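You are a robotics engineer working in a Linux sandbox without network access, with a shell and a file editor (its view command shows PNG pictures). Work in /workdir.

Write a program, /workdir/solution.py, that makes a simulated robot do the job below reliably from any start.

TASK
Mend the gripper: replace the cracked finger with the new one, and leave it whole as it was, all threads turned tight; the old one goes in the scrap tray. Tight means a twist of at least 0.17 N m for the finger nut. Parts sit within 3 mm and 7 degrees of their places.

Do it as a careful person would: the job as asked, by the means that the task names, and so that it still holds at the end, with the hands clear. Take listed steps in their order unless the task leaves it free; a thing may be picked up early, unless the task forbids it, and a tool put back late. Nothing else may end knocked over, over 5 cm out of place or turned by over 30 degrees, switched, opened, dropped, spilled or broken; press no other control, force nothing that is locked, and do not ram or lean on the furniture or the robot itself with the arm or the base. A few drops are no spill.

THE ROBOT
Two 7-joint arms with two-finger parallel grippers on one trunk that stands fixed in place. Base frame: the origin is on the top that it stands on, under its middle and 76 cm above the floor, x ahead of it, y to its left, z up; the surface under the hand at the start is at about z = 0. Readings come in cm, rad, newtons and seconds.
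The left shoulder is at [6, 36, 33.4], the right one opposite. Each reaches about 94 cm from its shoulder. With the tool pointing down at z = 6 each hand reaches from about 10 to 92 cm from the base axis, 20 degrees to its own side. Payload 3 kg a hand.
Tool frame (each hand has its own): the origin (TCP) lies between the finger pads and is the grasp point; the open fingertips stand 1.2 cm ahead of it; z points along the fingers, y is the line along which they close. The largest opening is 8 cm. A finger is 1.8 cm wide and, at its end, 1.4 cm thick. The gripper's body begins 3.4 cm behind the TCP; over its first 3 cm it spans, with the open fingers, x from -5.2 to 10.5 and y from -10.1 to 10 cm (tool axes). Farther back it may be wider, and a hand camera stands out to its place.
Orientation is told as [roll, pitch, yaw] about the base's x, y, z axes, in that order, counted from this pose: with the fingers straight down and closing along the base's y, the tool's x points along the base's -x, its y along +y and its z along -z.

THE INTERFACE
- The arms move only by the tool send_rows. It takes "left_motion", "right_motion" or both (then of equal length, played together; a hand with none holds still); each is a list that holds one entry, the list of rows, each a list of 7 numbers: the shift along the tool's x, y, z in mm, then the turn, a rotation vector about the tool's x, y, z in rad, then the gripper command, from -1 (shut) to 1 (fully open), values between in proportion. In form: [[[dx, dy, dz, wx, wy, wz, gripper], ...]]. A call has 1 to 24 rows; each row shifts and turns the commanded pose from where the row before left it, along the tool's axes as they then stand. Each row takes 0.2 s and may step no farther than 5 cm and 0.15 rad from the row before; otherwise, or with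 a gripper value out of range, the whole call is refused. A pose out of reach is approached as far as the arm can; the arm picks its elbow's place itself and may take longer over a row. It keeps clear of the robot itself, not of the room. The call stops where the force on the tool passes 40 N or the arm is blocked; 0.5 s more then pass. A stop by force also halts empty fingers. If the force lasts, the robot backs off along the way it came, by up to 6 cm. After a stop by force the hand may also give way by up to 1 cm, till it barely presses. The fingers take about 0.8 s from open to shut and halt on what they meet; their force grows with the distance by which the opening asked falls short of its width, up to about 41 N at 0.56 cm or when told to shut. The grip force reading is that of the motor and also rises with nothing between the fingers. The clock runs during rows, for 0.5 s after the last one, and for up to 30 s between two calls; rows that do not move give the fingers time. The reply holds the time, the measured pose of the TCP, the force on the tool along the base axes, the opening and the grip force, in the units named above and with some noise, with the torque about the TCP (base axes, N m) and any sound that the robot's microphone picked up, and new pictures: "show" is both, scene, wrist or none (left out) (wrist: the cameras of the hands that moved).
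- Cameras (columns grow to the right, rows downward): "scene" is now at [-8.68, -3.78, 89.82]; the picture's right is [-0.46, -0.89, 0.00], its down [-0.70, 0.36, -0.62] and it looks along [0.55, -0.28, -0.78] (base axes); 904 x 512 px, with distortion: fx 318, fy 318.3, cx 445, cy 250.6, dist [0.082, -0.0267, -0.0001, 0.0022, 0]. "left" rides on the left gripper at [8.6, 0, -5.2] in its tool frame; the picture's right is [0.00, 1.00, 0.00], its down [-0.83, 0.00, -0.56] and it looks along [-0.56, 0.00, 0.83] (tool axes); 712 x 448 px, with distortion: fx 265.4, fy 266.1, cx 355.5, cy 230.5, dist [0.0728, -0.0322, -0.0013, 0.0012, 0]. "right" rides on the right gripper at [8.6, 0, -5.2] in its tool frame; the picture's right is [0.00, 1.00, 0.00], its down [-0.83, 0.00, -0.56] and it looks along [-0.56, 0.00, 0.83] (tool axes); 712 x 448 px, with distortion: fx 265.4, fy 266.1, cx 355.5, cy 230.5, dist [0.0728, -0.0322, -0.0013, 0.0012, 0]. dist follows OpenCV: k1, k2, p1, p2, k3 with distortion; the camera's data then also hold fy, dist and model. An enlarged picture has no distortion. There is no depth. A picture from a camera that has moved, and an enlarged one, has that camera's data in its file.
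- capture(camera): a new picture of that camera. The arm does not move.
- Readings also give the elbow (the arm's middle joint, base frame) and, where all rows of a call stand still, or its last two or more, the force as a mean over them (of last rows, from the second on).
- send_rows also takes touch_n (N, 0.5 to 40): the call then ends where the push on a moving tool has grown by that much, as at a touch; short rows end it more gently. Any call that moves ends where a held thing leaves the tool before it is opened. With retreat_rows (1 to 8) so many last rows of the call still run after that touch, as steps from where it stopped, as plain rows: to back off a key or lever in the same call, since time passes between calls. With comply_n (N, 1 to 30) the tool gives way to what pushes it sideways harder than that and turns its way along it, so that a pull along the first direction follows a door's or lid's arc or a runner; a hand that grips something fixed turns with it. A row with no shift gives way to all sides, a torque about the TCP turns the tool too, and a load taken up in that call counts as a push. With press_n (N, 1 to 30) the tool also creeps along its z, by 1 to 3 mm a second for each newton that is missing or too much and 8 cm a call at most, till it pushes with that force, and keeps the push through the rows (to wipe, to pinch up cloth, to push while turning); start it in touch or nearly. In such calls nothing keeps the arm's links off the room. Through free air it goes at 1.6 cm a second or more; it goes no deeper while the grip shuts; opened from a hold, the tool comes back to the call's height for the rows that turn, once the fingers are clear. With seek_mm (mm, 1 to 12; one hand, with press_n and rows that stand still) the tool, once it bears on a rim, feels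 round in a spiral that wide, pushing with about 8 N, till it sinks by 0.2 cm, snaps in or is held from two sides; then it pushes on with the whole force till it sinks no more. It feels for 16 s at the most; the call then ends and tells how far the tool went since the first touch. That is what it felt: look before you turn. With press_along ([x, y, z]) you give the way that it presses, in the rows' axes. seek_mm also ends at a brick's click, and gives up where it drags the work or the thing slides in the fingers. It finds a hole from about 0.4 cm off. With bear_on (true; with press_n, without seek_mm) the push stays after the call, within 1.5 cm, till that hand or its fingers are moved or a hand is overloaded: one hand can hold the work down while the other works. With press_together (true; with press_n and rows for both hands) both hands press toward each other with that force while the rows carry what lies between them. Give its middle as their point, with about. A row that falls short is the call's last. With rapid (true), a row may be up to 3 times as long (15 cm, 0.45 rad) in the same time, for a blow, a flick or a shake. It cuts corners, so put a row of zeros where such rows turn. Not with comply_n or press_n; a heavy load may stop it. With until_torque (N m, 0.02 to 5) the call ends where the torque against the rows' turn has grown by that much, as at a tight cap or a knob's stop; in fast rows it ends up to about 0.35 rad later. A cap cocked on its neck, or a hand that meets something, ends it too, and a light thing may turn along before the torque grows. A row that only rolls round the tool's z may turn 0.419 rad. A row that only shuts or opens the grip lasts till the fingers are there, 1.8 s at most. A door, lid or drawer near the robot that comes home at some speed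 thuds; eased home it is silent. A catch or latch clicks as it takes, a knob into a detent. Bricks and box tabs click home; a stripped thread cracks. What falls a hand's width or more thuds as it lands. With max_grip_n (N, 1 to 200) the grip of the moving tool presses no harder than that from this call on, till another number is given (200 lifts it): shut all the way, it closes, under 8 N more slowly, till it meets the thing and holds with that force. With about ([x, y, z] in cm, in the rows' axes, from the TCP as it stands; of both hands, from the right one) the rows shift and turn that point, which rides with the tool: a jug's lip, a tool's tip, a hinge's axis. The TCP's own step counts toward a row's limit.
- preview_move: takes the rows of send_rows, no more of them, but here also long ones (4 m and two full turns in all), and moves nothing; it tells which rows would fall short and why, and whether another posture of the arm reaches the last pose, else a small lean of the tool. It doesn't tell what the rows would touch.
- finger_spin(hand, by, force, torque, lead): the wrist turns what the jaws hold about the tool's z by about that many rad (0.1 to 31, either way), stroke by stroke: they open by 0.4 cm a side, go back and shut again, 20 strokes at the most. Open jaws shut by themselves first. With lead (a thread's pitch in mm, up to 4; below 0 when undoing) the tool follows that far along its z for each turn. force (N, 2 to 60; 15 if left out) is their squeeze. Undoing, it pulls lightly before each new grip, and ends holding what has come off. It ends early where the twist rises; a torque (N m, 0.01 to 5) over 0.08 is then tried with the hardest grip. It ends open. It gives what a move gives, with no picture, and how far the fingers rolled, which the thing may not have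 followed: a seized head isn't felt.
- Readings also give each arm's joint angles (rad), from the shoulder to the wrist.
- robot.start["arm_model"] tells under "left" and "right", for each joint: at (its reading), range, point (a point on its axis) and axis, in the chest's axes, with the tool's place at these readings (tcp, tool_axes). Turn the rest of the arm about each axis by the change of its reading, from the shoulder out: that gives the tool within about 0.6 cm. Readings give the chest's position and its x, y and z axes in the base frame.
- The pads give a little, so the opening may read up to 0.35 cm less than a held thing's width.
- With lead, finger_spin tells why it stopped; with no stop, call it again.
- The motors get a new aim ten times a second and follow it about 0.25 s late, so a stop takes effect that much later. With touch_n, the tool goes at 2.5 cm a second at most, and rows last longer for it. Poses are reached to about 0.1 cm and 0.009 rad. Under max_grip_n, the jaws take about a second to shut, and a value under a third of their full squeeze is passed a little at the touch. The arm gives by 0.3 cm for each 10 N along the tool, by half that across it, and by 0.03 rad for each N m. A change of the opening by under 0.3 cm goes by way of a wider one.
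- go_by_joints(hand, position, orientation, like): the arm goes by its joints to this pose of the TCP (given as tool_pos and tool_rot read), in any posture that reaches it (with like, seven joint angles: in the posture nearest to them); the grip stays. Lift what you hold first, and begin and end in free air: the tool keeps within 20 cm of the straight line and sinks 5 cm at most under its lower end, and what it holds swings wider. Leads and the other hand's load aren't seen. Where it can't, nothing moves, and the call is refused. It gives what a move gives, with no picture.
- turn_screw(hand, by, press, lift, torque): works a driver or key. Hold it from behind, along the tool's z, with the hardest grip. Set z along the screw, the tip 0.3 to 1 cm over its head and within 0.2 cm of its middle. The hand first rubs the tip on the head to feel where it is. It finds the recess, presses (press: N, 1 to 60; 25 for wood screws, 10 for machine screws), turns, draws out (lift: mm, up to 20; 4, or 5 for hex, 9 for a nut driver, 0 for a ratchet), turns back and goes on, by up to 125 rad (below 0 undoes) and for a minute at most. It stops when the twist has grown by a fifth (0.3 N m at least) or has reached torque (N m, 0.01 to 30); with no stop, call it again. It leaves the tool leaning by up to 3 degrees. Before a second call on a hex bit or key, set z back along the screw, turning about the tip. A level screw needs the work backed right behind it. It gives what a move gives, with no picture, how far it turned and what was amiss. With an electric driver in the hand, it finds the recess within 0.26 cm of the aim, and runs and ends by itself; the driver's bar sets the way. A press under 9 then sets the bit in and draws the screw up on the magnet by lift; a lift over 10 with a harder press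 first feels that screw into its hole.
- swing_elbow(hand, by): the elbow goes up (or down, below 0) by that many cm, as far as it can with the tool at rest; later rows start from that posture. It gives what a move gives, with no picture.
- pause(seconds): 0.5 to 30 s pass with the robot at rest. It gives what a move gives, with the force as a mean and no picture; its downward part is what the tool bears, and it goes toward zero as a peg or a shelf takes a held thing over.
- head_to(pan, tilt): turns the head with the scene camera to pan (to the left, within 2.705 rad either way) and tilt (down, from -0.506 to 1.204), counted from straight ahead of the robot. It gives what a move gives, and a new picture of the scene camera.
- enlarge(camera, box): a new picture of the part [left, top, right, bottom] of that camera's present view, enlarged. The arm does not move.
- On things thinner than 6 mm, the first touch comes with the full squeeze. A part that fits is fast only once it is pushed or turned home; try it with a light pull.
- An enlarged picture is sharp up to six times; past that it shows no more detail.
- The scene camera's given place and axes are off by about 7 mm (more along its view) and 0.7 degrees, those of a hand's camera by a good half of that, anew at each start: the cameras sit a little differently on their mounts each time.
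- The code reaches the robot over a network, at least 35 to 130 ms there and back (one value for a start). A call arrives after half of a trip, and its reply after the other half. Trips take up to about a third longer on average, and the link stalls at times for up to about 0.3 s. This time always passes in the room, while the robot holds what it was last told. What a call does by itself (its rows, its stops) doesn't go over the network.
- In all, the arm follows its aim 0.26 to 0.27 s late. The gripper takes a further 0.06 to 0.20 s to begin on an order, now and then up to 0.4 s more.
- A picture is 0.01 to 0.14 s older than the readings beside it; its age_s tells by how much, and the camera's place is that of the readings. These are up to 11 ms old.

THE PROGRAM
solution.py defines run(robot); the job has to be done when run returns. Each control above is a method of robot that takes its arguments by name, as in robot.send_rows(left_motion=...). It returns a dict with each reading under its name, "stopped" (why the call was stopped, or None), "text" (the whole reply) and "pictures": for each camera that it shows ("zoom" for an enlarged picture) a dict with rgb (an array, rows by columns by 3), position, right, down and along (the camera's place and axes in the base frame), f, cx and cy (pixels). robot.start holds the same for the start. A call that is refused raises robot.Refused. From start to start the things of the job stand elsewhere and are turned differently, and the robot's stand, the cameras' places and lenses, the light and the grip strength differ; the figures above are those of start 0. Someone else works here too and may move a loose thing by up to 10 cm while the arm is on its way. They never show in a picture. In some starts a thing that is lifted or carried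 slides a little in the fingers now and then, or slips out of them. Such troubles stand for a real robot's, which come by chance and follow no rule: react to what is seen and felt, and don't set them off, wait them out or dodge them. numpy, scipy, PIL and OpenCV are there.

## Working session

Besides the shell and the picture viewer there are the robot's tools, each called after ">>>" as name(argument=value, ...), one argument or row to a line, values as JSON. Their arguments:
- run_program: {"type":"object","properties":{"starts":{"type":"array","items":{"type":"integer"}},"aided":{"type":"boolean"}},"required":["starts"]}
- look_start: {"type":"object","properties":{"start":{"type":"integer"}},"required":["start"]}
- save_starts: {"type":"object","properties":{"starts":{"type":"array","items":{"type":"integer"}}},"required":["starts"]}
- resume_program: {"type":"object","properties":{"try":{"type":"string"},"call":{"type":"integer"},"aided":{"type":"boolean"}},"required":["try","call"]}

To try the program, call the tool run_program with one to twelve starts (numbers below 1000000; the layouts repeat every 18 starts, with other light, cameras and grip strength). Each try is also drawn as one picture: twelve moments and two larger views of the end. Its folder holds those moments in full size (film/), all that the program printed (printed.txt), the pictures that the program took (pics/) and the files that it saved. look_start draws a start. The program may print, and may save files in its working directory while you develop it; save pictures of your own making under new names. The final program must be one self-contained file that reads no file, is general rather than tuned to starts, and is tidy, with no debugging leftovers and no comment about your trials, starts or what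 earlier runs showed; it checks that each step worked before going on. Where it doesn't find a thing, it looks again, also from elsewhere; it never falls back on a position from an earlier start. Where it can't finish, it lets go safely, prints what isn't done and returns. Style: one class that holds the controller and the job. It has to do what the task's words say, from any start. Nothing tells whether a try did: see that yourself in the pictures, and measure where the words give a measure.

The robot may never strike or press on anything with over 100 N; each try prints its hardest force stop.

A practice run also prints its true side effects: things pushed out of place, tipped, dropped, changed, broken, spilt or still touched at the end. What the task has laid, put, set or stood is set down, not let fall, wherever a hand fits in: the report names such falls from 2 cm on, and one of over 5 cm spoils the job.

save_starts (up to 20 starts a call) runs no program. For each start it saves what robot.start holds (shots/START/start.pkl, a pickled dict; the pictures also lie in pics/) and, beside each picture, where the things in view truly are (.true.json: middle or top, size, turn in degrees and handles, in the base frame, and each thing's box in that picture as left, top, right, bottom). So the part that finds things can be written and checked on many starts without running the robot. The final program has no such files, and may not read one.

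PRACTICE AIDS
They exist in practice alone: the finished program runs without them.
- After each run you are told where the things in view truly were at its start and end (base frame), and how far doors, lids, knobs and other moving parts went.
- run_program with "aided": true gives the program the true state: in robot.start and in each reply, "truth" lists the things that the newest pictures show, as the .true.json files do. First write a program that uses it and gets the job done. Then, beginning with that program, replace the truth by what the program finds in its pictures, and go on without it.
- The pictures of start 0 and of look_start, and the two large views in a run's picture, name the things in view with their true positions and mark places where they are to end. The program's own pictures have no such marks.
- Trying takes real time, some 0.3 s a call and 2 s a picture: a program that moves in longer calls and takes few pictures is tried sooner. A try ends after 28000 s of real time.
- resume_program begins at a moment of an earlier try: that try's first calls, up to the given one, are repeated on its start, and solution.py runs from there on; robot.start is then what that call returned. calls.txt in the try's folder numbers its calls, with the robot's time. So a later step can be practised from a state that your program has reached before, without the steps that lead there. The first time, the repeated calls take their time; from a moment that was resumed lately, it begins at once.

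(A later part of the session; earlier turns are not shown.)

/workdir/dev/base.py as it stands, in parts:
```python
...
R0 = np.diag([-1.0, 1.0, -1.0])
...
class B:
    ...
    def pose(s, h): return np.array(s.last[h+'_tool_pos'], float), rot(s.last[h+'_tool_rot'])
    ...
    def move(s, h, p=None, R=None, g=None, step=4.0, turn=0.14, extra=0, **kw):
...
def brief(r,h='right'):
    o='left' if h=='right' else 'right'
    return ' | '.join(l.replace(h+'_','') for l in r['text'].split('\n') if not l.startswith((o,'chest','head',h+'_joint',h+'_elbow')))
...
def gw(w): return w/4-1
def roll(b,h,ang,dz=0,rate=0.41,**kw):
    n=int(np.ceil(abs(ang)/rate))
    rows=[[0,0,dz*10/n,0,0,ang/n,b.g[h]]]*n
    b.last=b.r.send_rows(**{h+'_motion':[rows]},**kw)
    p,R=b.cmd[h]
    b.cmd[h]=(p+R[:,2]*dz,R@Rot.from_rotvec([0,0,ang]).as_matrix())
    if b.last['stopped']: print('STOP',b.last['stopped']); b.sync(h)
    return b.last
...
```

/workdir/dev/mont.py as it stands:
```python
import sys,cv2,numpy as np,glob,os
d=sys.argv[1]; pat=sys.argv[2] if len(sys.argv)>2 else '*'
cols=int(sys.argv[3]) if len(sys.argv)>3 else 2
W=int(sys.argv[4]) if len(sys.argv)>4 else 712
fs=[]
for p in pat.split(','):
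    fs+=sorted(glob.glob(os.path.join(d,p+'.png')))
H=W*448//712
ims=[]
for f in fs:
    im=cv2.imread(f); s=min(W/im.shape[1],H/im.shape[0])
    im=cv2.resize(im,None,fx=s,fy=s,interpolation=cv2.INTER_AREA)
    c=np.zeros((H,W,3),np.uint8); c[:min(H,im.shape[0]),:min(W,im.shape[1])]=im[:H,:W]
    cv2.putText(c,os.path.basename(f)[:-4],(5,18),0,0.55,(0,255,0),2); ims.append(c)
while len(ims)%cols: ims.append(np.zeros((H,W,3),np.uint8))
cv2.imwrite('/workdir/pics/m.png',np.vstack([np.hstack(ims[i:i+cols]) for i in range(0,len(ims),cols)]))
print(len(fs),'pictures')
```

```bash
cd /workdir; ls -ld --time-style=full-iso runs/*
```

```text
drwxr-xr-x 4 agent agent 4096 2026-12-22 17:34:28.430152291 +0000 runs/002_start0
drwxr-xr-x 4 agent agent 4096 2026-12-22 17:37:36.890160240 +0000 runs/003_start0
drwxr-xr-x 4 agent agent 4096 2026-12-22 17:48:44.626188404 +0000 runs/004_start0
drwxr-xr-x 4 agent agent 4096 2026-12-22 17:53:54.102201457 +0000 runs/005_start0
drwxr-xr-x 4 agent agent 4096 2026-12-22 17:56:56.558209153 +0000 runs/006_start1
drwxr-xr-x 4 agent agent 4096 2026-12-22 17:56:58.254209224 +0000 runs/006_start10
drwxr-xr-x 4 agent agent 4096 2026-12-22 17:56:58.874209250 +0000 runs/006_start16
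drwxr-xr-x 4 agent agent 4096 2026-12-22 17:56:56.922209168 +0000 runs/006_start4
```

```bash
cd /workdir; ls runs/006_start1/pics | grep png | tr '\n' ' '; python3 - <<'EOF'
import cv2,numpy as np,glob
rows=[]
for s in (1,4,10,16):
    fs=sorted(glob.glob(f'runs/006_start{s}/pics/0*_zoom.png'))
    r=sorted(glob.glob(f'runs/006_start{s}/pics/0*_right.png'))[1]
    rows.append(np.hstack([cv2.resize(cv2.imread(f),(450,300),interpolation=cv2.INTER_AREA) for f in [r,fs[1],fs[2],fs[4]]]))
cv2.imwrite('pics/m.png',np.vstack(rows))
EOF
cat runs/006_start1/pics/0*zoom.json | head -c 600
```

```text
000_left.png 000_right.png 000_scene.png 004_right.png 006_zoom.png 008_zoom.png 011_zoom.png 013_zoom.png 016_zoom.png 018_zoom.png 021_zoom.png 023_zoom.png 026_zoom.png {"position": [52.62, -25.44, 40.54], "right": [0.706, 0.7082, -0.0004], "down": [0.7082, -0.706, 0.0031], "along": [0.0019, -0.0025, -1.0], "f": 751.5, "cx": 355.0, "cy": 225.6, "age_s": 0.02}{"position": [41.56, -14.47, 35.75], "right": [0.7062, 0.708, 0.0019], "down": [0.5843, -0.5844, 0.5631], "along": [0.3998, -0.3966, -0.8264], "f": 751.5, "cx": 355.0, "cy": 225.6, "age_s": 0.045}{"position": [41.5, -36.84, 35.56], "right": [-0.7077, 0.7065, 0.0043], "down": [0.5851, 0.5827, 0.5639], "along": [0.396, 0.4016, -0.8258], "f": 751.5, "cx": 355.0, "cy": 225.6, "age_s": 0.019}{"position": [63.9
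```

View /workdir/pics/m.png

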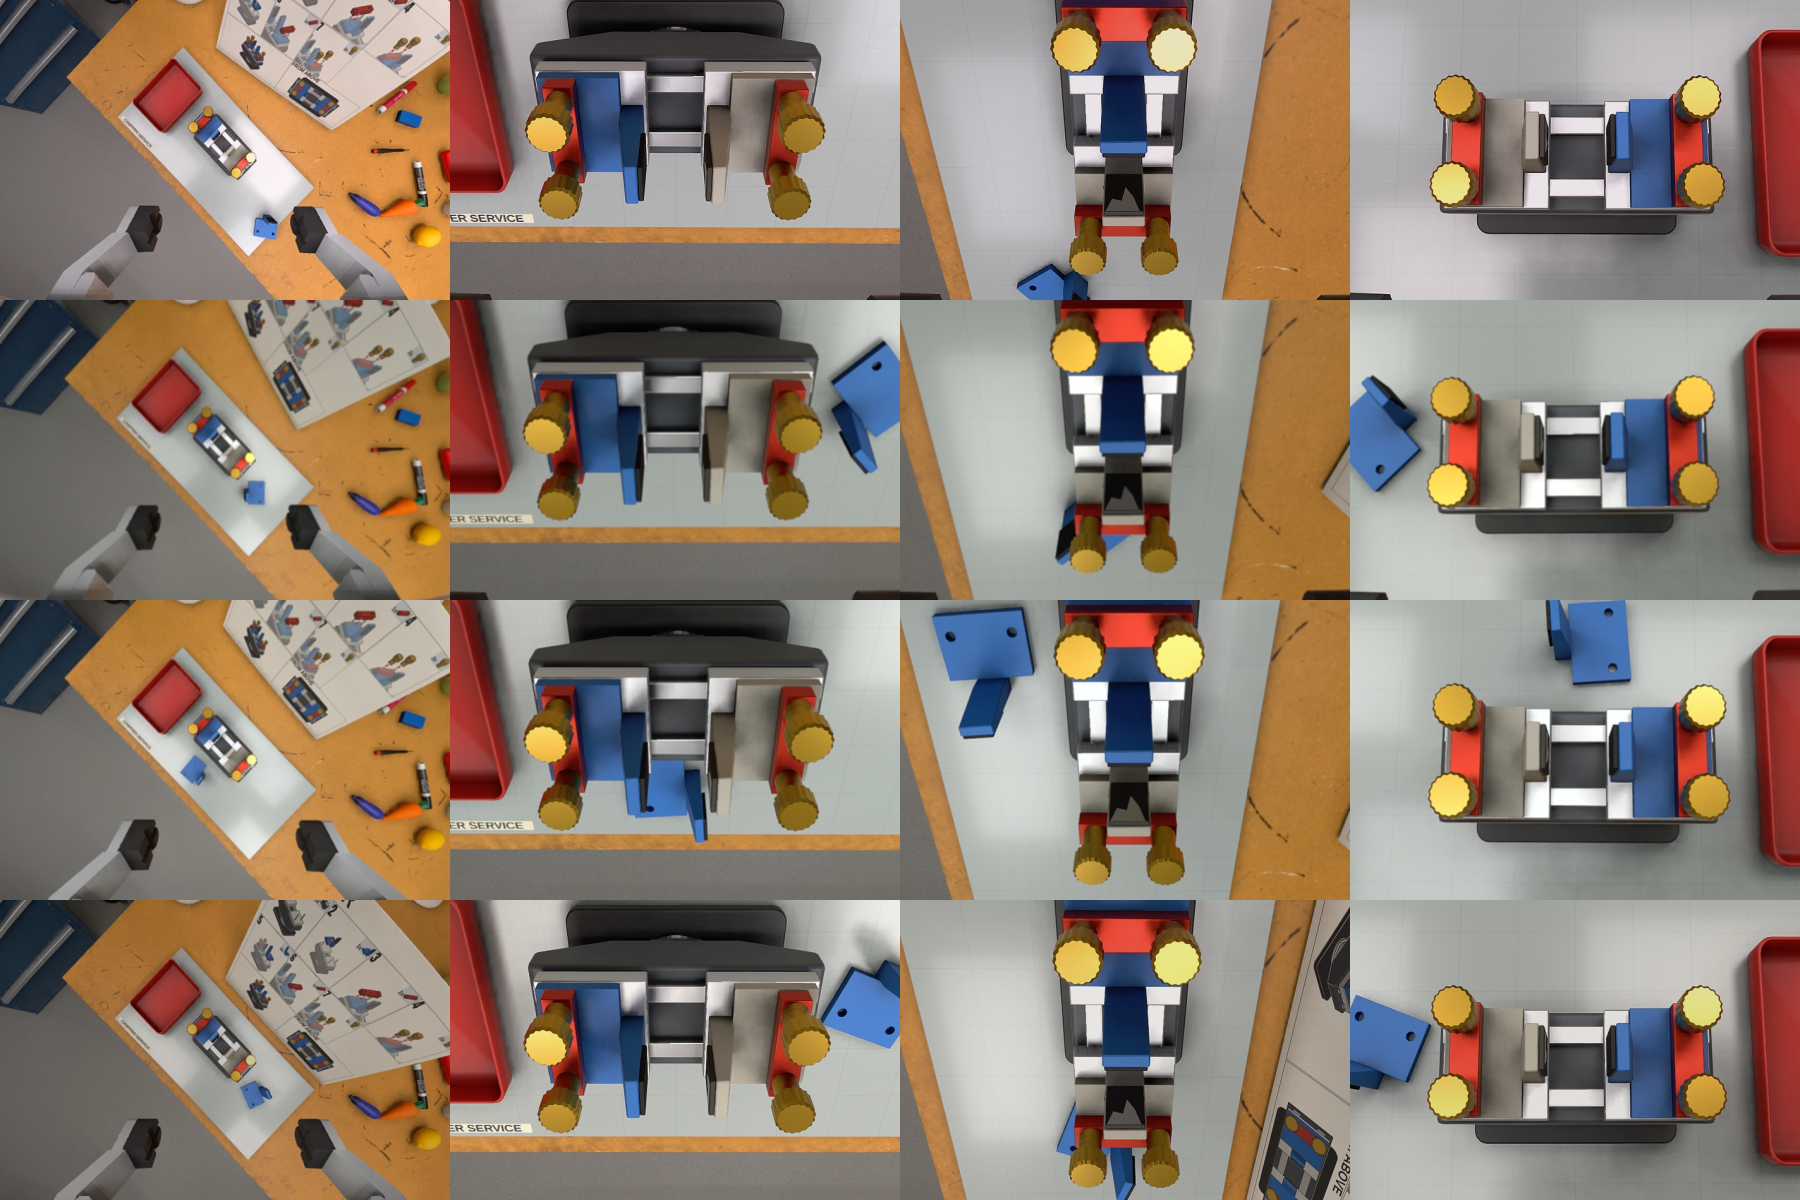

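```bash
cd /workdir; cat > dev/vis.py <<'EOF'
import numpy as np, cv2, json, glob
from scipy.spatial import ConvexHull
from scipy.spatial.transform import Rotation as Rot
from scipy.optimize import least_squares
from scipy.ndimage import gaussian_filter1d

def load(f):
    d=json.load(open(f[:-4]+'.json')); d['rgb']=cv2.imread(f)[:,:,::-1].copy(); return d
def ramp(x,a,b): return np.clip((x-a)/(b-a),0,1)
def box(x0,x1,y0,y1,z0,z1): return np.array([[x,y,z] for x in (x0,x1) for y in (y0,y1) for z in (z0,z1)],float)
def lathe(*rings,n=24):
    a=np.arange(n)*2*np.pi/n
    return np.vstack([np.c_[r*np.cos(a),r*np.sin(a),np.full(n,z)] for r,z in rings])
def Rz(a): return Rot.from_euler('z',a).as_matrix()
class View:
    def __init__(s,p):
        s.rgb=p['rgb'].astype(np.float32); s.f=p['f']; s.c=np.array([p['cx'],p['cy']])
        U,_,Vt=np.linalg.svd(np.array([p['right'],p['down'],p['along']],float).T); s.R0=U@Vt; s.p0=np.array(p['position'],float)
        x=cv2.GaussianBlur(s.rgb,(0,0),1.0)+10
        a=np.log(x[...,0]/x[...,1]); b=np.log(x[...,2]/x[...,1])
        grey=(abs(a)<0.15)&(abs(b)<0.15)&(x[...,1]>80)
        if grey.sum()>500: a=a-np.median(a[grey]); b=b-np.median(b[grey])
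        s.m={'blue':ramp(b-a,0.3,0.55),'red':ramp(a,0.55,0.8),'brass':ramp(-b,0.22,0.42)*(1-ramp(a,0.5,0.7))}
        s.set(np.zeros(6))
    def set(s,e):
        s.R=s.R0@Rot.from_rotvec(e[3:]).as_matrix(); s.p=s.p0+s.R0@e[:3]
    def proj(s,X):
        q=(X-s.p)@s.R; return q[...,:2]/q[...,2:]*s.f+s.c
def hit(o,D,eq,tmax):
    num=-(eq[:,:3]@o+eq[:,3]+0.01); den=D@eq[:,:3].T
    with np.errstate(divide='ignore',invalid='ignore'): t=num/den
    t0=np.where(den<0,t,0).max(1); t1=np.where(den>0,t,np.inf).min(1)
    return (t0<t1)&(t0<tmax)
def samples(v,solids,gap=5):
    eqs=[np.unique(ConvexHull(V).equations.round(5),axis=0) for V,_ in solids]
    out=[]
    for k,(V,col) in enumerate(solids):
        if col is None: continue
        P=v.proj(V); h=cv2.convexHull(P.astype(np.float32),returnPoints=False)[:,0]
        I,J=h,np.roll(h,-1); L=np.linalg.norm(P[J]-P[I],axis=1); cum=np.r_[0,np.cumsum(L)]
        d=np.arange(gap/2,cum[-1],gap); e=np.searchsorted(cum,d)-1; t=(d-cum[e])/L[e]
        i,j=I[e],J[e]; X=V[i]+(V[j]-V[i])*t[:,None]; q=v.proj(X)
        T=(P[j]-P[i])/L[e,None]; N=np.c_[T[:,1],-T[:,0]]; N*=np.sign(((q-P.mean(0))*N).sum(1))[:,None]
        ok=(q>3).all(1)&(q<np.array(v.rgb.shape[1::-1])-4).all(1)
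        def ray(q): return np.c_[(q-v.c)/v.f,np.ones(len(q))]@v.R.T
        z=(X-v.p)@v.R[:,2]
        for m,(W,c2) in enumerate(solids):
            if m==k: continue
            ok&=~hit(v.p,ray(q+3*N),eqs[m],np.inf if c2==col else z-0.3)
            ok&=~hit(v.p,ray(q-3*N),eqs[m],z-0.3)
        out.append((k,i[ok],j[ok],t[ok],q[ok],N[ok],col))
    return out
def edges(v,q,N,col,r):
    if len(q)==0: return q,np.zeros(0,bool)
    s=np.arange(-r-4,r+4.01,0.5); P=(q[:,None]+s[None,:,None]*N[:,None]).astype(np.float32)
    C=cv2.remap(v.rgb,P[...,0],P[...,1],cv2.INTER_LINEAR,borderMode=cv2.BORDER_REPLICATE)
    M=cv2.remap(v.m[col].astype(np.float32),P[...,0],P[...,1],cv2.INTER_LINEAR,borderMode=cv2.BORDER_REPLICATE)
    G=np.linalg.norm(gaussian_filter1d(C,2.0,axis=1,order=1),axis=2)
    step=np.clip(M[:,:-16]-M[:,16:],0,1); g=G[:,8:-8]
    peak=(g>=G[:,7:-9])&(g>G[:,9:-7])
    S=np.sqrt(g)*step*peak*(1-0.5*(s[8:-8]/r)**2)
    k=S.argmax(1); n=np.arange(len(q))
    a,b,c=G[n,k+7],G[n,k+8],G[n,k+9]
    d=s[k+8]+0.25*(a-c)/np.minimum(a-2*b+c,-1e-6)
    return q+N*d[:,None],(step[n,k]>0.5)&peak[n,k]&(b>2)
def fit(views,model,x,sig,ranges=(25,12,6,4),eye=lambda x,i:np.zeros(6),draw=None,x0=None):
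    x=np.array(x,float); x0=x.copy() if x0 is None else x0; sig=np.array(sig,float)
    for r in ranges:
        obs=[]; tot=0
        for n,v in enumerate(views):
            v.set(eye(x,n)); sol=model(x,n); off=np.cumsum([0]+[len(V) for V,_ in sol]); o=[]
            for k,i,j,t,q,N,col in samples(v,sol):
                e,ok=edges(v,q,N,col,r); tot+=len(q)
                o.append((i[ok]+off[k],j[ok]+off[k],t[ok],e[ok],N[ok]))
            obs.append([np.concatenate(a) for a in zip(*o)])
        sc=max(0.7,r/6)
        def res(x,rob=True):
            out=[]
            for n,(v,(i,j,t,e,N)) in enumerate(zip(views,obs)):
                v.set(eye(x,n)); V=np.vstack([V for V,_ in model(x,n)])
                out.append(((v.proj(V[i]+(V[j]-V[i])*t[:,None])-e)*N).sum(1))
            d=np.concatenate(out)
            if not rob: return d
            return np.r_[np.sign(d)*sc*np.sqrt(np.log1p((d/sc)**2)),(x-x0)/sig]
        x=least_squares(res,x,x_scale=np.minimum(sig,1),max_nfev=15).x
    d=res(x,False)
    if draw:
        ims=[]
        for n,(v,(i,j,t,e,N)) in enumerate(zip(views,obs)):
            im=cv2.resize(v.rgb.astype(np.uint8)[:,:,::-1],None,fx=2,fy=2)
            for k,i,j,t,q,N,col in samples(v,model(x,n),gap=3):
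                for p in q: cv2.circle(im,tuple(int(a*2+1) for a in p),1,(0,255,0),-1)
            cv2.imwrite(f'{draw}{n}.png',im)
    return x,np.median(abs(d)),(abs(d)<1.5).sum()/max(tot,1)
EOF
cat > dev/geo.py <<'EOF'
import sys; sys.path.insert(0,'dev')
from vis import *
np.set_printoptions(precision=3,suppress=True,linewidth=200)
names='rs zs rh rt zt U V bx by p0 p1 py b0 b1 t0 t1 bw tw'.split()
g0=np.array([0.8,1.6,1.19,1.1,3.08,6.8,2.3,0.9,3.3,-3.2,1.5,3.3,-4.8,-3.2,-4.8,-4.0,1.2,1.2])
def parts(g):
    G=dict(zip(names,g)); globals().update(G)
    nut=[(lathe((rs,0),(rs,zs)),'brass'),(lathe((rh,zs),(rh,zt),(rt,3.2)),'brass')]
    bar=[(box(-bx,bx,-by,by,0,1.2),'red')]
    bl=np.array([[x,y*w,z] for x,z,w in((b0,0,bw),(b1,0,bw),(b1,0.8,bw),(t0,6.4,tw),(t1,6.4,tw)) for y in(-1,1)])
    fin=[(box(p0,p1,-py,py,0,0.8),'blue'),(bl,'blue'),(box(-5.1,-4.8,-1.1,1.1,3.2,6.2),None)]
    return nut,bar,fin
def put(p,R,t,grey=False): return [(V@R.T+t,None if grey else c) for V,c in p]
def scene(x,n):
    nut,bar,fin=parts(x[14:]); R=Rz(x[9]); t=x[6:9]; out=[]
    if n<6:
      for s in (1,-1):
        Q=R@Rz(0 if s>0 else np.pi); o=t+Q@[U,0,0]
        out+=put(fin,Q,o+[0,0,-2.0],s>0)+put(bar,Q,o+[0,0,-1.2])
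        for k in(1,-1): out+=put(nut,Q,o+Q@[0,k*V,0])
    else:
        out=put(fin,Rz(x[13]),x[10:13])+put([(box(-9.4,9.4,-3.6,3.6,-7,4),None)],R,t)
    return out
for s,nf in ((1,(75.5,-12.8,-9)),(4,(66.3,-16.4,89)),(10,(59.7,-34.1,-131)),(16,(65.9,-15.9,-66))):
    vs=[View(load(f)) for f in sorted(glob.glob(f'runs/006_start{s}/pics/0*_zoom.png'))]
    a=np.radians(nf[2])
    x=np.r_[np.zeros(6),52.67,-25.81,11.7,np.pi/4,nf[0]+1.8*np.cos(a),nf[1]+1.8*np.sin(a),0.9,a,g0]
    sig=np.r_[[.5]*3,[.02]*3,5,5,5,1,5,5,5,1,[1e-4]*len(g0)]
    x,m,fr=fit(vs,scene,x,sig,eye=lambda x,i:x[:6],ranges=(25,15))
    sig[14:]=0.5
    x,m,fr=fit(vs,scene,x,sig,eye=lambda x,i:x[:6],ranges=(12,8,5,4),draw=f'pics/g{s}_')
    print(s,'med',round(m,2),'inl',round(fr,2),'eye',x[:6],'grip',x[6:9],np.degrees(x[9]).round(2),'fin',x[10:12]-1.8*np.array([np.cos(x[13]),np.sin(x[13])]),x[12].round(3),np.degrees(x[13]).round(1))
    print('   ',' '.join(f'{n}={v:.3f}' for n,v in zip(names,x[14:])))
EOF
time python3 dev/geo.py; python3 dev/mont.py pics 'g1_[1267]' 2 900
```

```text
1 med 0.44 inl 0.76 eye [-0.07   0.134 -0.586 -0.003 -0.003 -0.006] grip [ 52.736 -25.751  11.637] 45.14 fin [ 75.597 -12.739] 0.851 -8.8
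    rs=0.818 zs=1.929 rh=1.200 rt=1.077 zt=2.972 U=6.909 V=2.332 bx=0.844 by=3.336 p0=-3.439 p1=1.495 py=3.329 b0=-4.850 b1=-3.384 t0=-4.848 t1=-4.137 bw=1.190 tw=1.200
4 med 0.44 inl 0.72 eye [ 0.359  0.094 -1.039 -0.006 -0.009  0.012] grip [ 52.639 -25.892  11.663] 44.27 fin [ 66.233 -16.373] 0.896 87.9
    rs=0.816 zs=1.919 rh=1.195 rt=1.103 zt=2.917 U=6.938 V=2.348 bx=0.879 by=3.328 p0=-3.468 p1=1.486 py=3.338 b0=-4.880 b1=-3.326 t0=-4.891 t1=-4.200 bw=1.184 tw=1.210
10 med 0.44 inl 0.74 eye [-0.234 -0.353 -0.069 -0.003 -0.001 -0.01 ] grip [ 52.612 -25.873  11.63 ] 45.6 fin [ 59.552 -34.154] 0.819 -130.5
    rs=0.811 zs=1.961 rh=1.203 rt=1.111 zt=2.957 U=6.943 V=2.346 bx=0.886 by=3.327 p0=-3.461 p1=1.498 py=3.348 b0=-4.873 b1=-3.315 t0=-4.905 t1=-4.210 bw=1.182 tw=1.217
16 med 0.4 inl 0.75 eye [-0.141 -0.367  0.    -0.     0.002  0.004] grip [ 52.601 -25.818  11.67 ] 44.53 fin [ 65.788 -15.903] 0.837 -65.9
    rs=0.808 zs=1.926 rh=1.192 rt=1.049 zt=2.946 U=6.854 V=2.316 bx=0.857 by=3.309 p0=-3.416 p1=1.484 py=3.313 b0=-4.821 b1=-3.274 t0=-4.807 t1=-4.137 bw=1.179 tw=1.187
4 pictures
real	0m25.567s
user	0m43.680s
sys	0m0.242s
```

View /workdir/pics/m.png

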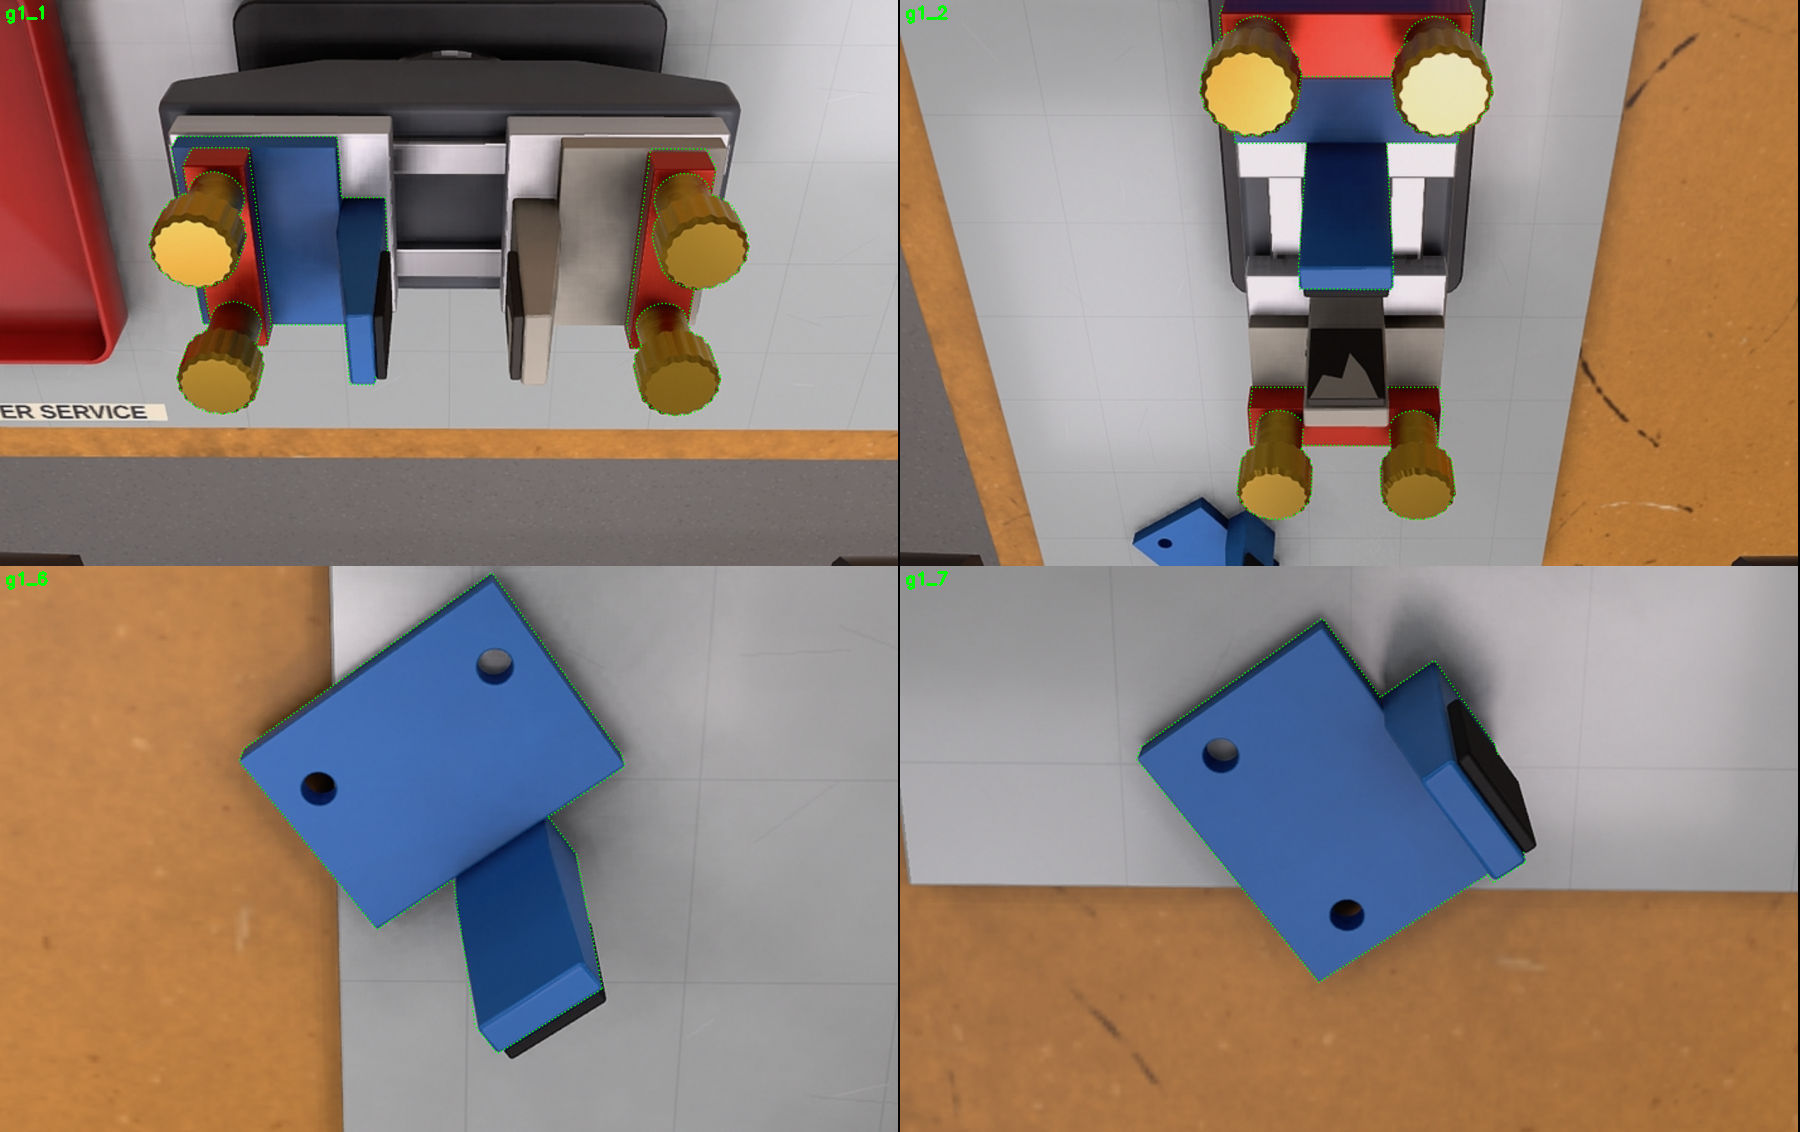

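```bash
cd /workdir; cat > dev/geo2.py <<'EOF'
import sys; sys.path.insert(0,'dev')
src=open('dev/geo.py').read().split('for s,nf in')[0]; exec(src)
g0=np.array([0.8,1.9,1.18,1.08,2.95,6.8,2.3,0.87,3.28,-3.4,1.47,3.28,-4.8,-3.3,-4.8,-4.12,1.18,1.19])
for s,nf in ((1,(75.5,-12.8,-9)),(4,(66.3,-16.4,89)),(10,(59.7,-34.1,-131)),(16,(65.9,-15.9,-66))):
    vs=[View(load(f)) for f in sorted(glob.glob(f'runs/006_start{s}/pics/0*_zoom.png'))]
    a=np.radians(nf[2])
    x=np.r_[np.zeros(6),52.67,-25.81,11.7,np.pi/4,nf[0]+1.8*np.cos(a),nf[1]+1.8*np.sin(a),0.9,a]
    sig=np.r_[[.5]*3,[.02]*3,5,5,5,1,5,5,5,1]
    x,m,fr=fit(vs,lambda x,n:scene(np.r_[x,g0],n),x,sig,eye=lambda x,i:x[:6],ranges=(25,15,8,5,4,4))
    print(s,'med',round(m,2),'inl',round(fr,2),'eye',x[:6],'grip',x[6:9],np.degrees(x[9]).round(2),'fin',x[10:12]-1.8*np.array([np.cos(x[13]),np.sin(x[13])]),x[12].round(3),np.degrees(x[13]).round(1))
    for n,v in enumerate(vs):
        y,m,fr=fit([v],lambda y,k:scene(np.r_[x,g0],n),np.zeros(4),[1,1,1,1],eye=lambda y,i:x[:6]+np.r_[y[:3],0,0,y[3]],ranges=(5,4))
        print('    view',n,(y[:3]*10).round(2),'mm',np.degrees(y[3]).round(2),round(m,2),round(fr,2))
EOF
time python3 dev/geo2.py
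```

```text
1 med 0.45 inl 0.72 eye [-0.074  0.257 -0.188  0.001 -0.003 -0.006] grip [ 52.729 -25.756  11.631] 45.19 fin [ 75.582 -12.738] 0.835 -8.7
    view 0 [ 0.24 -0.01 -0.1 ] mm 0.0 0.57 0.65
    view 1 [-0.03 -0.05 -0.21] mm 0.01 0.44 0.71
    view 2 [-0.03  0.07 -0.3 ] mm -0.04 0.4 0.72
    view 3 [-0.01 -0.06  0.29] mm 0.05 0.42 0.58
    view 4 [ 0.33 -0.03  0.39] mm 0.03 0.58 0.65
    view 5 [ 0.02  0.09 -0.68] mm -0.05 0.48 0.73
    view 6 [-0.03  0.04 -0.01] mm 0.12 0.37 0.98
    view 7 [-0.13  0.    0.4 ] mm -0.04 0.11 0.94
    view 8 [ 0.02 -0.05 -0.08] mm -0.04 0.17 0.9
4 med 0.47 inl 0.74 eye [ 0.267  0.251 -0.499 -0.001 -0.006  0.008] grip [ 52.64  -25.892  11.652] 44.55 fin [ 66.231 -16.408] 0.854 88.2
    view 0 [-0.02  0.    0.14] mm 0.01 0.52 0.72
    view 1 [-0.08 -0.11  0.15] mm 0.04 0.54 0.69
    view 2 [ 0.08  0.21 -0.36] mm -0.06 0.49 0.75
    view 3 [ 0.12 -0.23  0.03] mm -0.06 0.52 0.6
    view 4 [-0.01 -0.03  0.03] mm 0.08 0.43 0.74
    view 5 [ 0.03 -0.01 -0.1 ] mm -0.03 0.42 0.69
    view 6 [ 0.05 -0.09  0.4 ] mm -0.09 0.18 0.96
    view 7 [0.03 0.31 0.46] mm 0.03 0.21 0.92
    view 8 [-0.08 -0.11  0.21] mm -0.05 0.23 0.96
10 med 0.48 inl 0.72 eye [-0.244 -0.256  0.47  -0.    -0.    -0.01 ] grip [ 52.613 -25.876  11.648] 45.62 fin [ 59.575 -34.133] 0.852 -130.5
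    view 0 [ 0.03 -0.07  0.06] mm -0.09 0.48 0.66
    view 1 [-0.03 -0.15 -0.32] mm 0.04 0.45 0.69
    view 2 [-0.03  0.25 -0.59] mm 0.03 0.31 0.78
    view 3 [ 0.01 -0.32 -0.11] mm -0.0 0.48 0.59
    view 4 [ 0.42 -0.03  0.17] mm 0.12 0.4 0.62
    view 5 [-0.   -0.02  0.23] mm -0.02 0.28 0.74
    view 6 [ 0.05 -0.01  0.09] mm -0.08 0.14 0.97
    view 7 [-0.04  0.17 -0.38] mm -0.03 0.26 1.0
    view 8 [-0.08 -0.3  -0.08] mm 0.1 0.19 0.98
16 med 0.45 inl 0.75 eye [-0.187 -0.274  0.175  0.003  0.004  0.002] grip [ 52.597 -25.823  11.657] 44.65 fin [ 65.789 -15.901] 0.805 -65.8
    view 0 [0.04 0.06 0.03] mm 0.05 0.46 0.66
    view 1 [0.01 0.06 0.06] mm -0.02 0.43 0.7
    view 2 [ 0.01 -0.04 -0.33] mm 0.0 0.37 0.78
    view 3 [0.03 0.17 0.3 ] mm -0.04 0.49 0.66
    view 4 [ 0.1  -0.09  0.16] mm 0.04 0.58 0.61
    view 5 [-0.02 -0.07 -0.19] mm -0.02 0.37 0.73
    view 6 [-0.12 -0.05  0.39] mm -0.01 0.35 0.99
    view 7 [ 0.13 -0.04  0.49] mm 0.04 0.27 0.97
    view 8 [-0.15  0.06  0.99] mm -0.07 0.39 0.97
real	0m12.125s
user	0m18.931s
sys	0m0.191s
```

```bash
cd /workdir; cat > dev/mech.py <<'EOF'
LOG=open('log.txt','w')
def log(*a):
    print(*a,file=LOG); LOG.flush()
np.set_printoptions(precision=3,suppress=True,linewidth=200)
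h='right'
NUT=[(lathe((0.8,0),(0.8,1.9)),'brass'),(lathe((1.18,1.9),(1.18,2.95),(1.08,3.2)),'brass')]
BAR=[(box(-.87,.87,-3.28,3.28,0,1.2),'red')]
FIN=[(box(-3.4,1.47,-3.28,3.28,0,0.8),'blue'),(np.array([[x,y*1.19,z] for x,z in((-4.8,0),(-3.3,0),(-3.3,0.8),(-4.8,6.4),(-4.12,6.4)) for y in(-1,1)]),'blue'),(box(-5.1,-4.8,-1.1,1.1,3.2,6.2),None)]
def put(p,R,t,grey=False): return [(V@R.T+t,None if grey else c) for V,c in p]
def whole(g):
    R=Rz(g[3]); out=[]
    for s in (1,-1):
        Q=R@Rz(0 if s>0 else np.pi); o=g[:3]+Q@[6.8,0,0]
        out+=put(FIN,Q,o,s>0)+put(BAR,Q,o+[0,0,0.8])
        for k in(1,-1): out+=put(NUT,Q,o+Q@[0,k*2.3,2.0])
    return out
def zoom(b,pts,pad=12):
    p,R=b.pose(h); C=p+R@[8.6,0,-5.2]; A=R@np.array([[0,1,0],[-.827,0,-.562],[-.562,0,.827]]).T
    q=(np.array(pts)-C)@A; q=q[:,:2]/q[:,2:]*265.4+[355.5,230.5]
    lo=np.maximum(q.min(0)-pad,0); hi=np.minimum(q.max(0)+pad,[712,448])
    return b.r.enlarge(camera=h,box=[int(lo[0]),int(lo[1]),int(hi[0]),int(hi[1])])
def TR(yaw,pitch=0): return Rz(np.radians(yaw))@Rot.from_euler('y',pitch).as_matrix()@R0
def fly(b,p,yaw,pitch=0,**kw):
    while abs(yaw-b.yaw)>150:
        b.yaw+=np.sign(yaw-b.yaw)*120; b.move(h,None,TR(b.yaw))
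    b.yaw=yaw; b.move(h,p,TR(yaw,pitch),**kw)
def fine(b,p,R=None,n=4,tol=0.03):
    R=b.cmd[h][1] if R is None else R
    b.move(h,p,R,step=2)
    for i in range(n):
        e=p-b.pose(h)[0]
        if np.linalg.norm(e[:2])<tol and abs(e[2])<0.08: break
        b.move(h,b.cmd[h][0]+e*0.8)
    log('  fine',i,(b.pose(h)[0]-p).round(2))
def inhand(b,tag):
    p,R=b.pose(h); b.move(h,extra=1)
    pts=[p+R@v for v in tag]
    return zoom(b,pts)
def L(b,tag): log(tag,brief(b.last).split('| right joints')[0])
def T(b,r): log('   truth',[(x['name'],x['centre'],x['yaw'],x['tilt']) for x in r.get('truth',[]) if 'centre' in x and x['name'] in('finger nut','clamp bar','cracked finger','new finger','gripper') and np.hypot(x['centre'][0]-47.9,x['centre'][1]+30.6)>3])
def unscrew(b,n):
    fly(b,n+[0,0,5],-75,g=gw(3.1)); fine(b,n+[0,0,0.1]); turned=0; S=4.8
    while True:
        b.move(h,g=-1,max_grip_n=25)
        roll(b,h,-S,dz=-S/62.8); turned+=S; L(b,'stroke')
        if turned>44:
            z=b.cmd[h][0].copy()
            b.move(h,z+[0,0,1.0],step=0.25,touch_n=4); L(b,'pull')
            if not b.last['stopped']: break
        b.move(h,g=gw(3.1)); roll(b,h,S)
    b.yaw=-75+np.degrees(S)
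    b.move(h,b.cmd[h][0]+[0,0,3.5])
def setdown(b,p,w):
    b.move(h,p+np.array([0,0,0.8]))
    b.move(h,p-np.array([0,0,0.5]),step=0.15,touch_n=2); L(b,'down')
    b.move(h,g=gw(w),extra=1); b.move(h,b.cmd[h][0]+[0,0,4],step=1.5); b.move(h,np.r_[b.cmd[h][0][:2],22])
NB=box(-1.3,1.3,-1.3,1.3,-0.3,3.6); BB=box(-1.3,1.3,-3.6,3.6,-0.3,1.8)
EOF
cat > dev/e6.py <<'EOF'
def run(robot):
    b=B(robot); b.yaw=0
    b.move('left',[45,30,42])
    g=np.array([52.67,-25.81,9.7,np.pi/4]); vs=[]
    for (u,v,z,yaw,pitch) in [(-14,0,30,-45,0.59),(14,2,30,-45,0.3),(-4,-3,26,45,0.1),(3,-12,27,135,0),(0,6,30,135,0.75)]:
        fly(b,g[:3]*[1,1,0]+Rz(g[3])@[u,v,z],yaw,pitch,extra=1)
        r=zoom(b,np.vstack([V for V,_ in whole(g)])); vs.append(View(r['pictures']['zoom']))
    x,m,fr=fit(vs,lambda x,n:whole(x[6:]),np.r_[np.zeros(6),g],np.r_[[.5]*3,[.02]*3,5,5,5,1],eye=lambda x,i:x[:6],ranges=(25,15,8,5,4))
    log('calib',list(x.round(5)),m,fr); g=x[6:]; G=lambda u,v,z:g[:3]+Rz(g[3])@[u,v,z]; a=np.degrees(g[3])
    for k,v in enumerate((-2.3,2.3)):
        unscrew(b,G(6.8,v,5.2))
        T(b,inhand(b,NB))
        fly(b,None,135); inhand(b,NB)
        fly(b,None,45); inhand(b,NB)
        fly(b,None,-45); inhand(b,NB)
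        fly(b,G(24,-9+5*k,10),a); setdown(b,G(24,-9+5*k,-8.8+3.3),3.4)
    fly(b,G(6.8,0,12),a,0.2,g=1,extra=1); T(b,zoom(b,[G(*p) for p in box(3,9,-4,4,0,4)]))
    fine(b,G(6.8,0,2.4)); b.move(h,g=-1,max_grip_n=25); L(b,'bar')
    b.move(h,b.cmd[h][0]+[0,0,3],step=0.3,touch_n=5); L(b,'bar up')
    b.move(h,b.cmd[h][0]+[0,0,5]); T(b,inhand(b,BB))
    fly(b,G(23,3,10),a,0.2); setdown(b,G(23,3,-8.8+1.6),8)
    fly(b,G(2.4,0,12),a,0,g=gw(3.6),extra=1); T(b,zoom(b,[G(*p) for p in box(3,9,-4,4,0,4)]))
    fine(b,G(2.35,0,5.6)); b.move(h,g=-1,max_grip_n=30); L(b,'old')
    b.move(h,b.cmd[h][0]+[0,0,3.8],step=0.3,touch_n=5); L(b,'old up')
    b.move(h,b.cmd[h][0]+[0,0,5]); T(b,inhand(b,box(-6,1,-3.5,3.5,-1,6)))
    fly(b,G(-23,-2,14),a); setdown(b,G(-23,-2,-8.4+5.6),3.6)
    for (u,v,z,yaw,pitch) in [(6.8,4,14,-45,0),(6.8,0,16,-45,0.59),(9,0,14,45,0),(6.8,-4,14,135,0),(6.8,-1,8,135,0)]:
        fly(b,G(u,v,z),yaw,pitch,extra=1); r=zoom(b,[G(*p) for p in box(3,9,-4,4,0,4)])
    T(b,r)
    fly(b,G(22,0,16),a,0.3,extra=1); T(b,robot.capture(camera=h))
EOF
cat dev/base.py dev/vis.py dev/mech.py dev/e6.py > solution.py
```

```text
(no output)
```

>>> run_program(
  starts=[0],
  aided=true,
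)

```text
start 0: the program ran to its end; ended at 313 s after 180 calls; force stops 0; side effects: none; picture: runs/007_start0/film.png
truly, at the start (base frame, cm): new finger middle [65.5, -36.0, 4.1], turned -168.0 degrees; clamp bar middle [57.5, -21.1, 11.1], turned 45.0 degrees; new finger middle [49.1, -29.3, 12.9], turned -135.0 degrees; clamp bar middle [47.9, -30.6, 11.1], turned 45.0 degrees; finger nut middle [59.1, -22.6, 13.3], turned 45.0 degrees; finger nut middle [55.9, -19.4, 13.3], turned 45.0 degrees; finger nut middle [49.5, -32.2, 13.3], turned 45.0 degrees; finger nut middle [46.2, -29.0, 13.3], turned 45.0 degrees; cracked finger middle [56.2, -22.3, 12.9], turned 45.0 degrees; scrap tray top [39.6, -41.7, 1.3], turned 45.0 degrees; scrap tray middle [39.6, -41.7, 2.4], turned 45.0 degrees; gripper middle [52.7, -25.8, 6.9], turned 45.0 degrees; gripper leaflet middle [27.4, -4.4, 13.3], turned 30.0 degrees; gripper service board middle [54.8, -27.9, 0.5], turned 45.0 degrees; toy eggplant middle [68.9, 15.5, 1.6], turned 54.0 degrees; small screwdriver middle [54.2, 23.9, 0.7], turned 92.0 degrees
truly, at the end (base frame, cm): new finger middle [65.4, -36.1, 4.1], turned -168.0 degrees; clamp bar middle [66.8, -7.4, 1.5], turned 46.0 degrees; new finger middle [49.2, -29.3, 12.9], turned -134.0 degrees; clamp bar middle [47.9, -30.6, 11.1], turned 46.0 degrees; finger nut middle [75.9, -15.3, 2.5], turned 123.0 degrees; finger nut middle [72.4, -11.7, 2.5], turned 123.0 degrees; finger nut middle [49.6, -32.2, 13.3], turned 46.0 degrees; finger nut middle [46.3, -29.0, 13.3], turned 46.0 degrees; cracked finger middle [39.5, -41.4, 4.5], turned 46.0 degrees; scrap tray top [39.6, -41.8, 1.3], turned 45.0 degrees; gripper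 middle [52.7, -25.7, 6.9], turned 46.0 degrees; gripper service board middle [54.8, -28.0, 0.5], turned 45.0 degrees; toy eggplant middle [68.9, 15.5, 1.6], turned 54.0 degrees; flat wooden bar middle [45.5, 28.6, 0.8], turned 72.0 degrees; small play cup middle [36.1, 39.9, 3.0], turned 45.0 degrees; marker middle [39.9, 24.5, 0.9], turned 128.0 degrees
STOP stopped in row 8 (right hand): the force on the tool changed by as much as was asked; the commanded pose now lies on the row's line, as far along as the tool got
STOP stopped in row 8 (right hand): the force on the tool changed by as much as was asked; the commanded pose now lies on the row's line, as far along as the tool got
STOP stopped in row 7 (right hand): the force on the tool changed by as much as was asked; the commanded pose now lies on the row's line, as far along as the tool got
STOP stopped in row 7 (right hand): the force on the tool changed by as much as was asked; the commanded pose now lies on the row's line, as far along as the tool got
```

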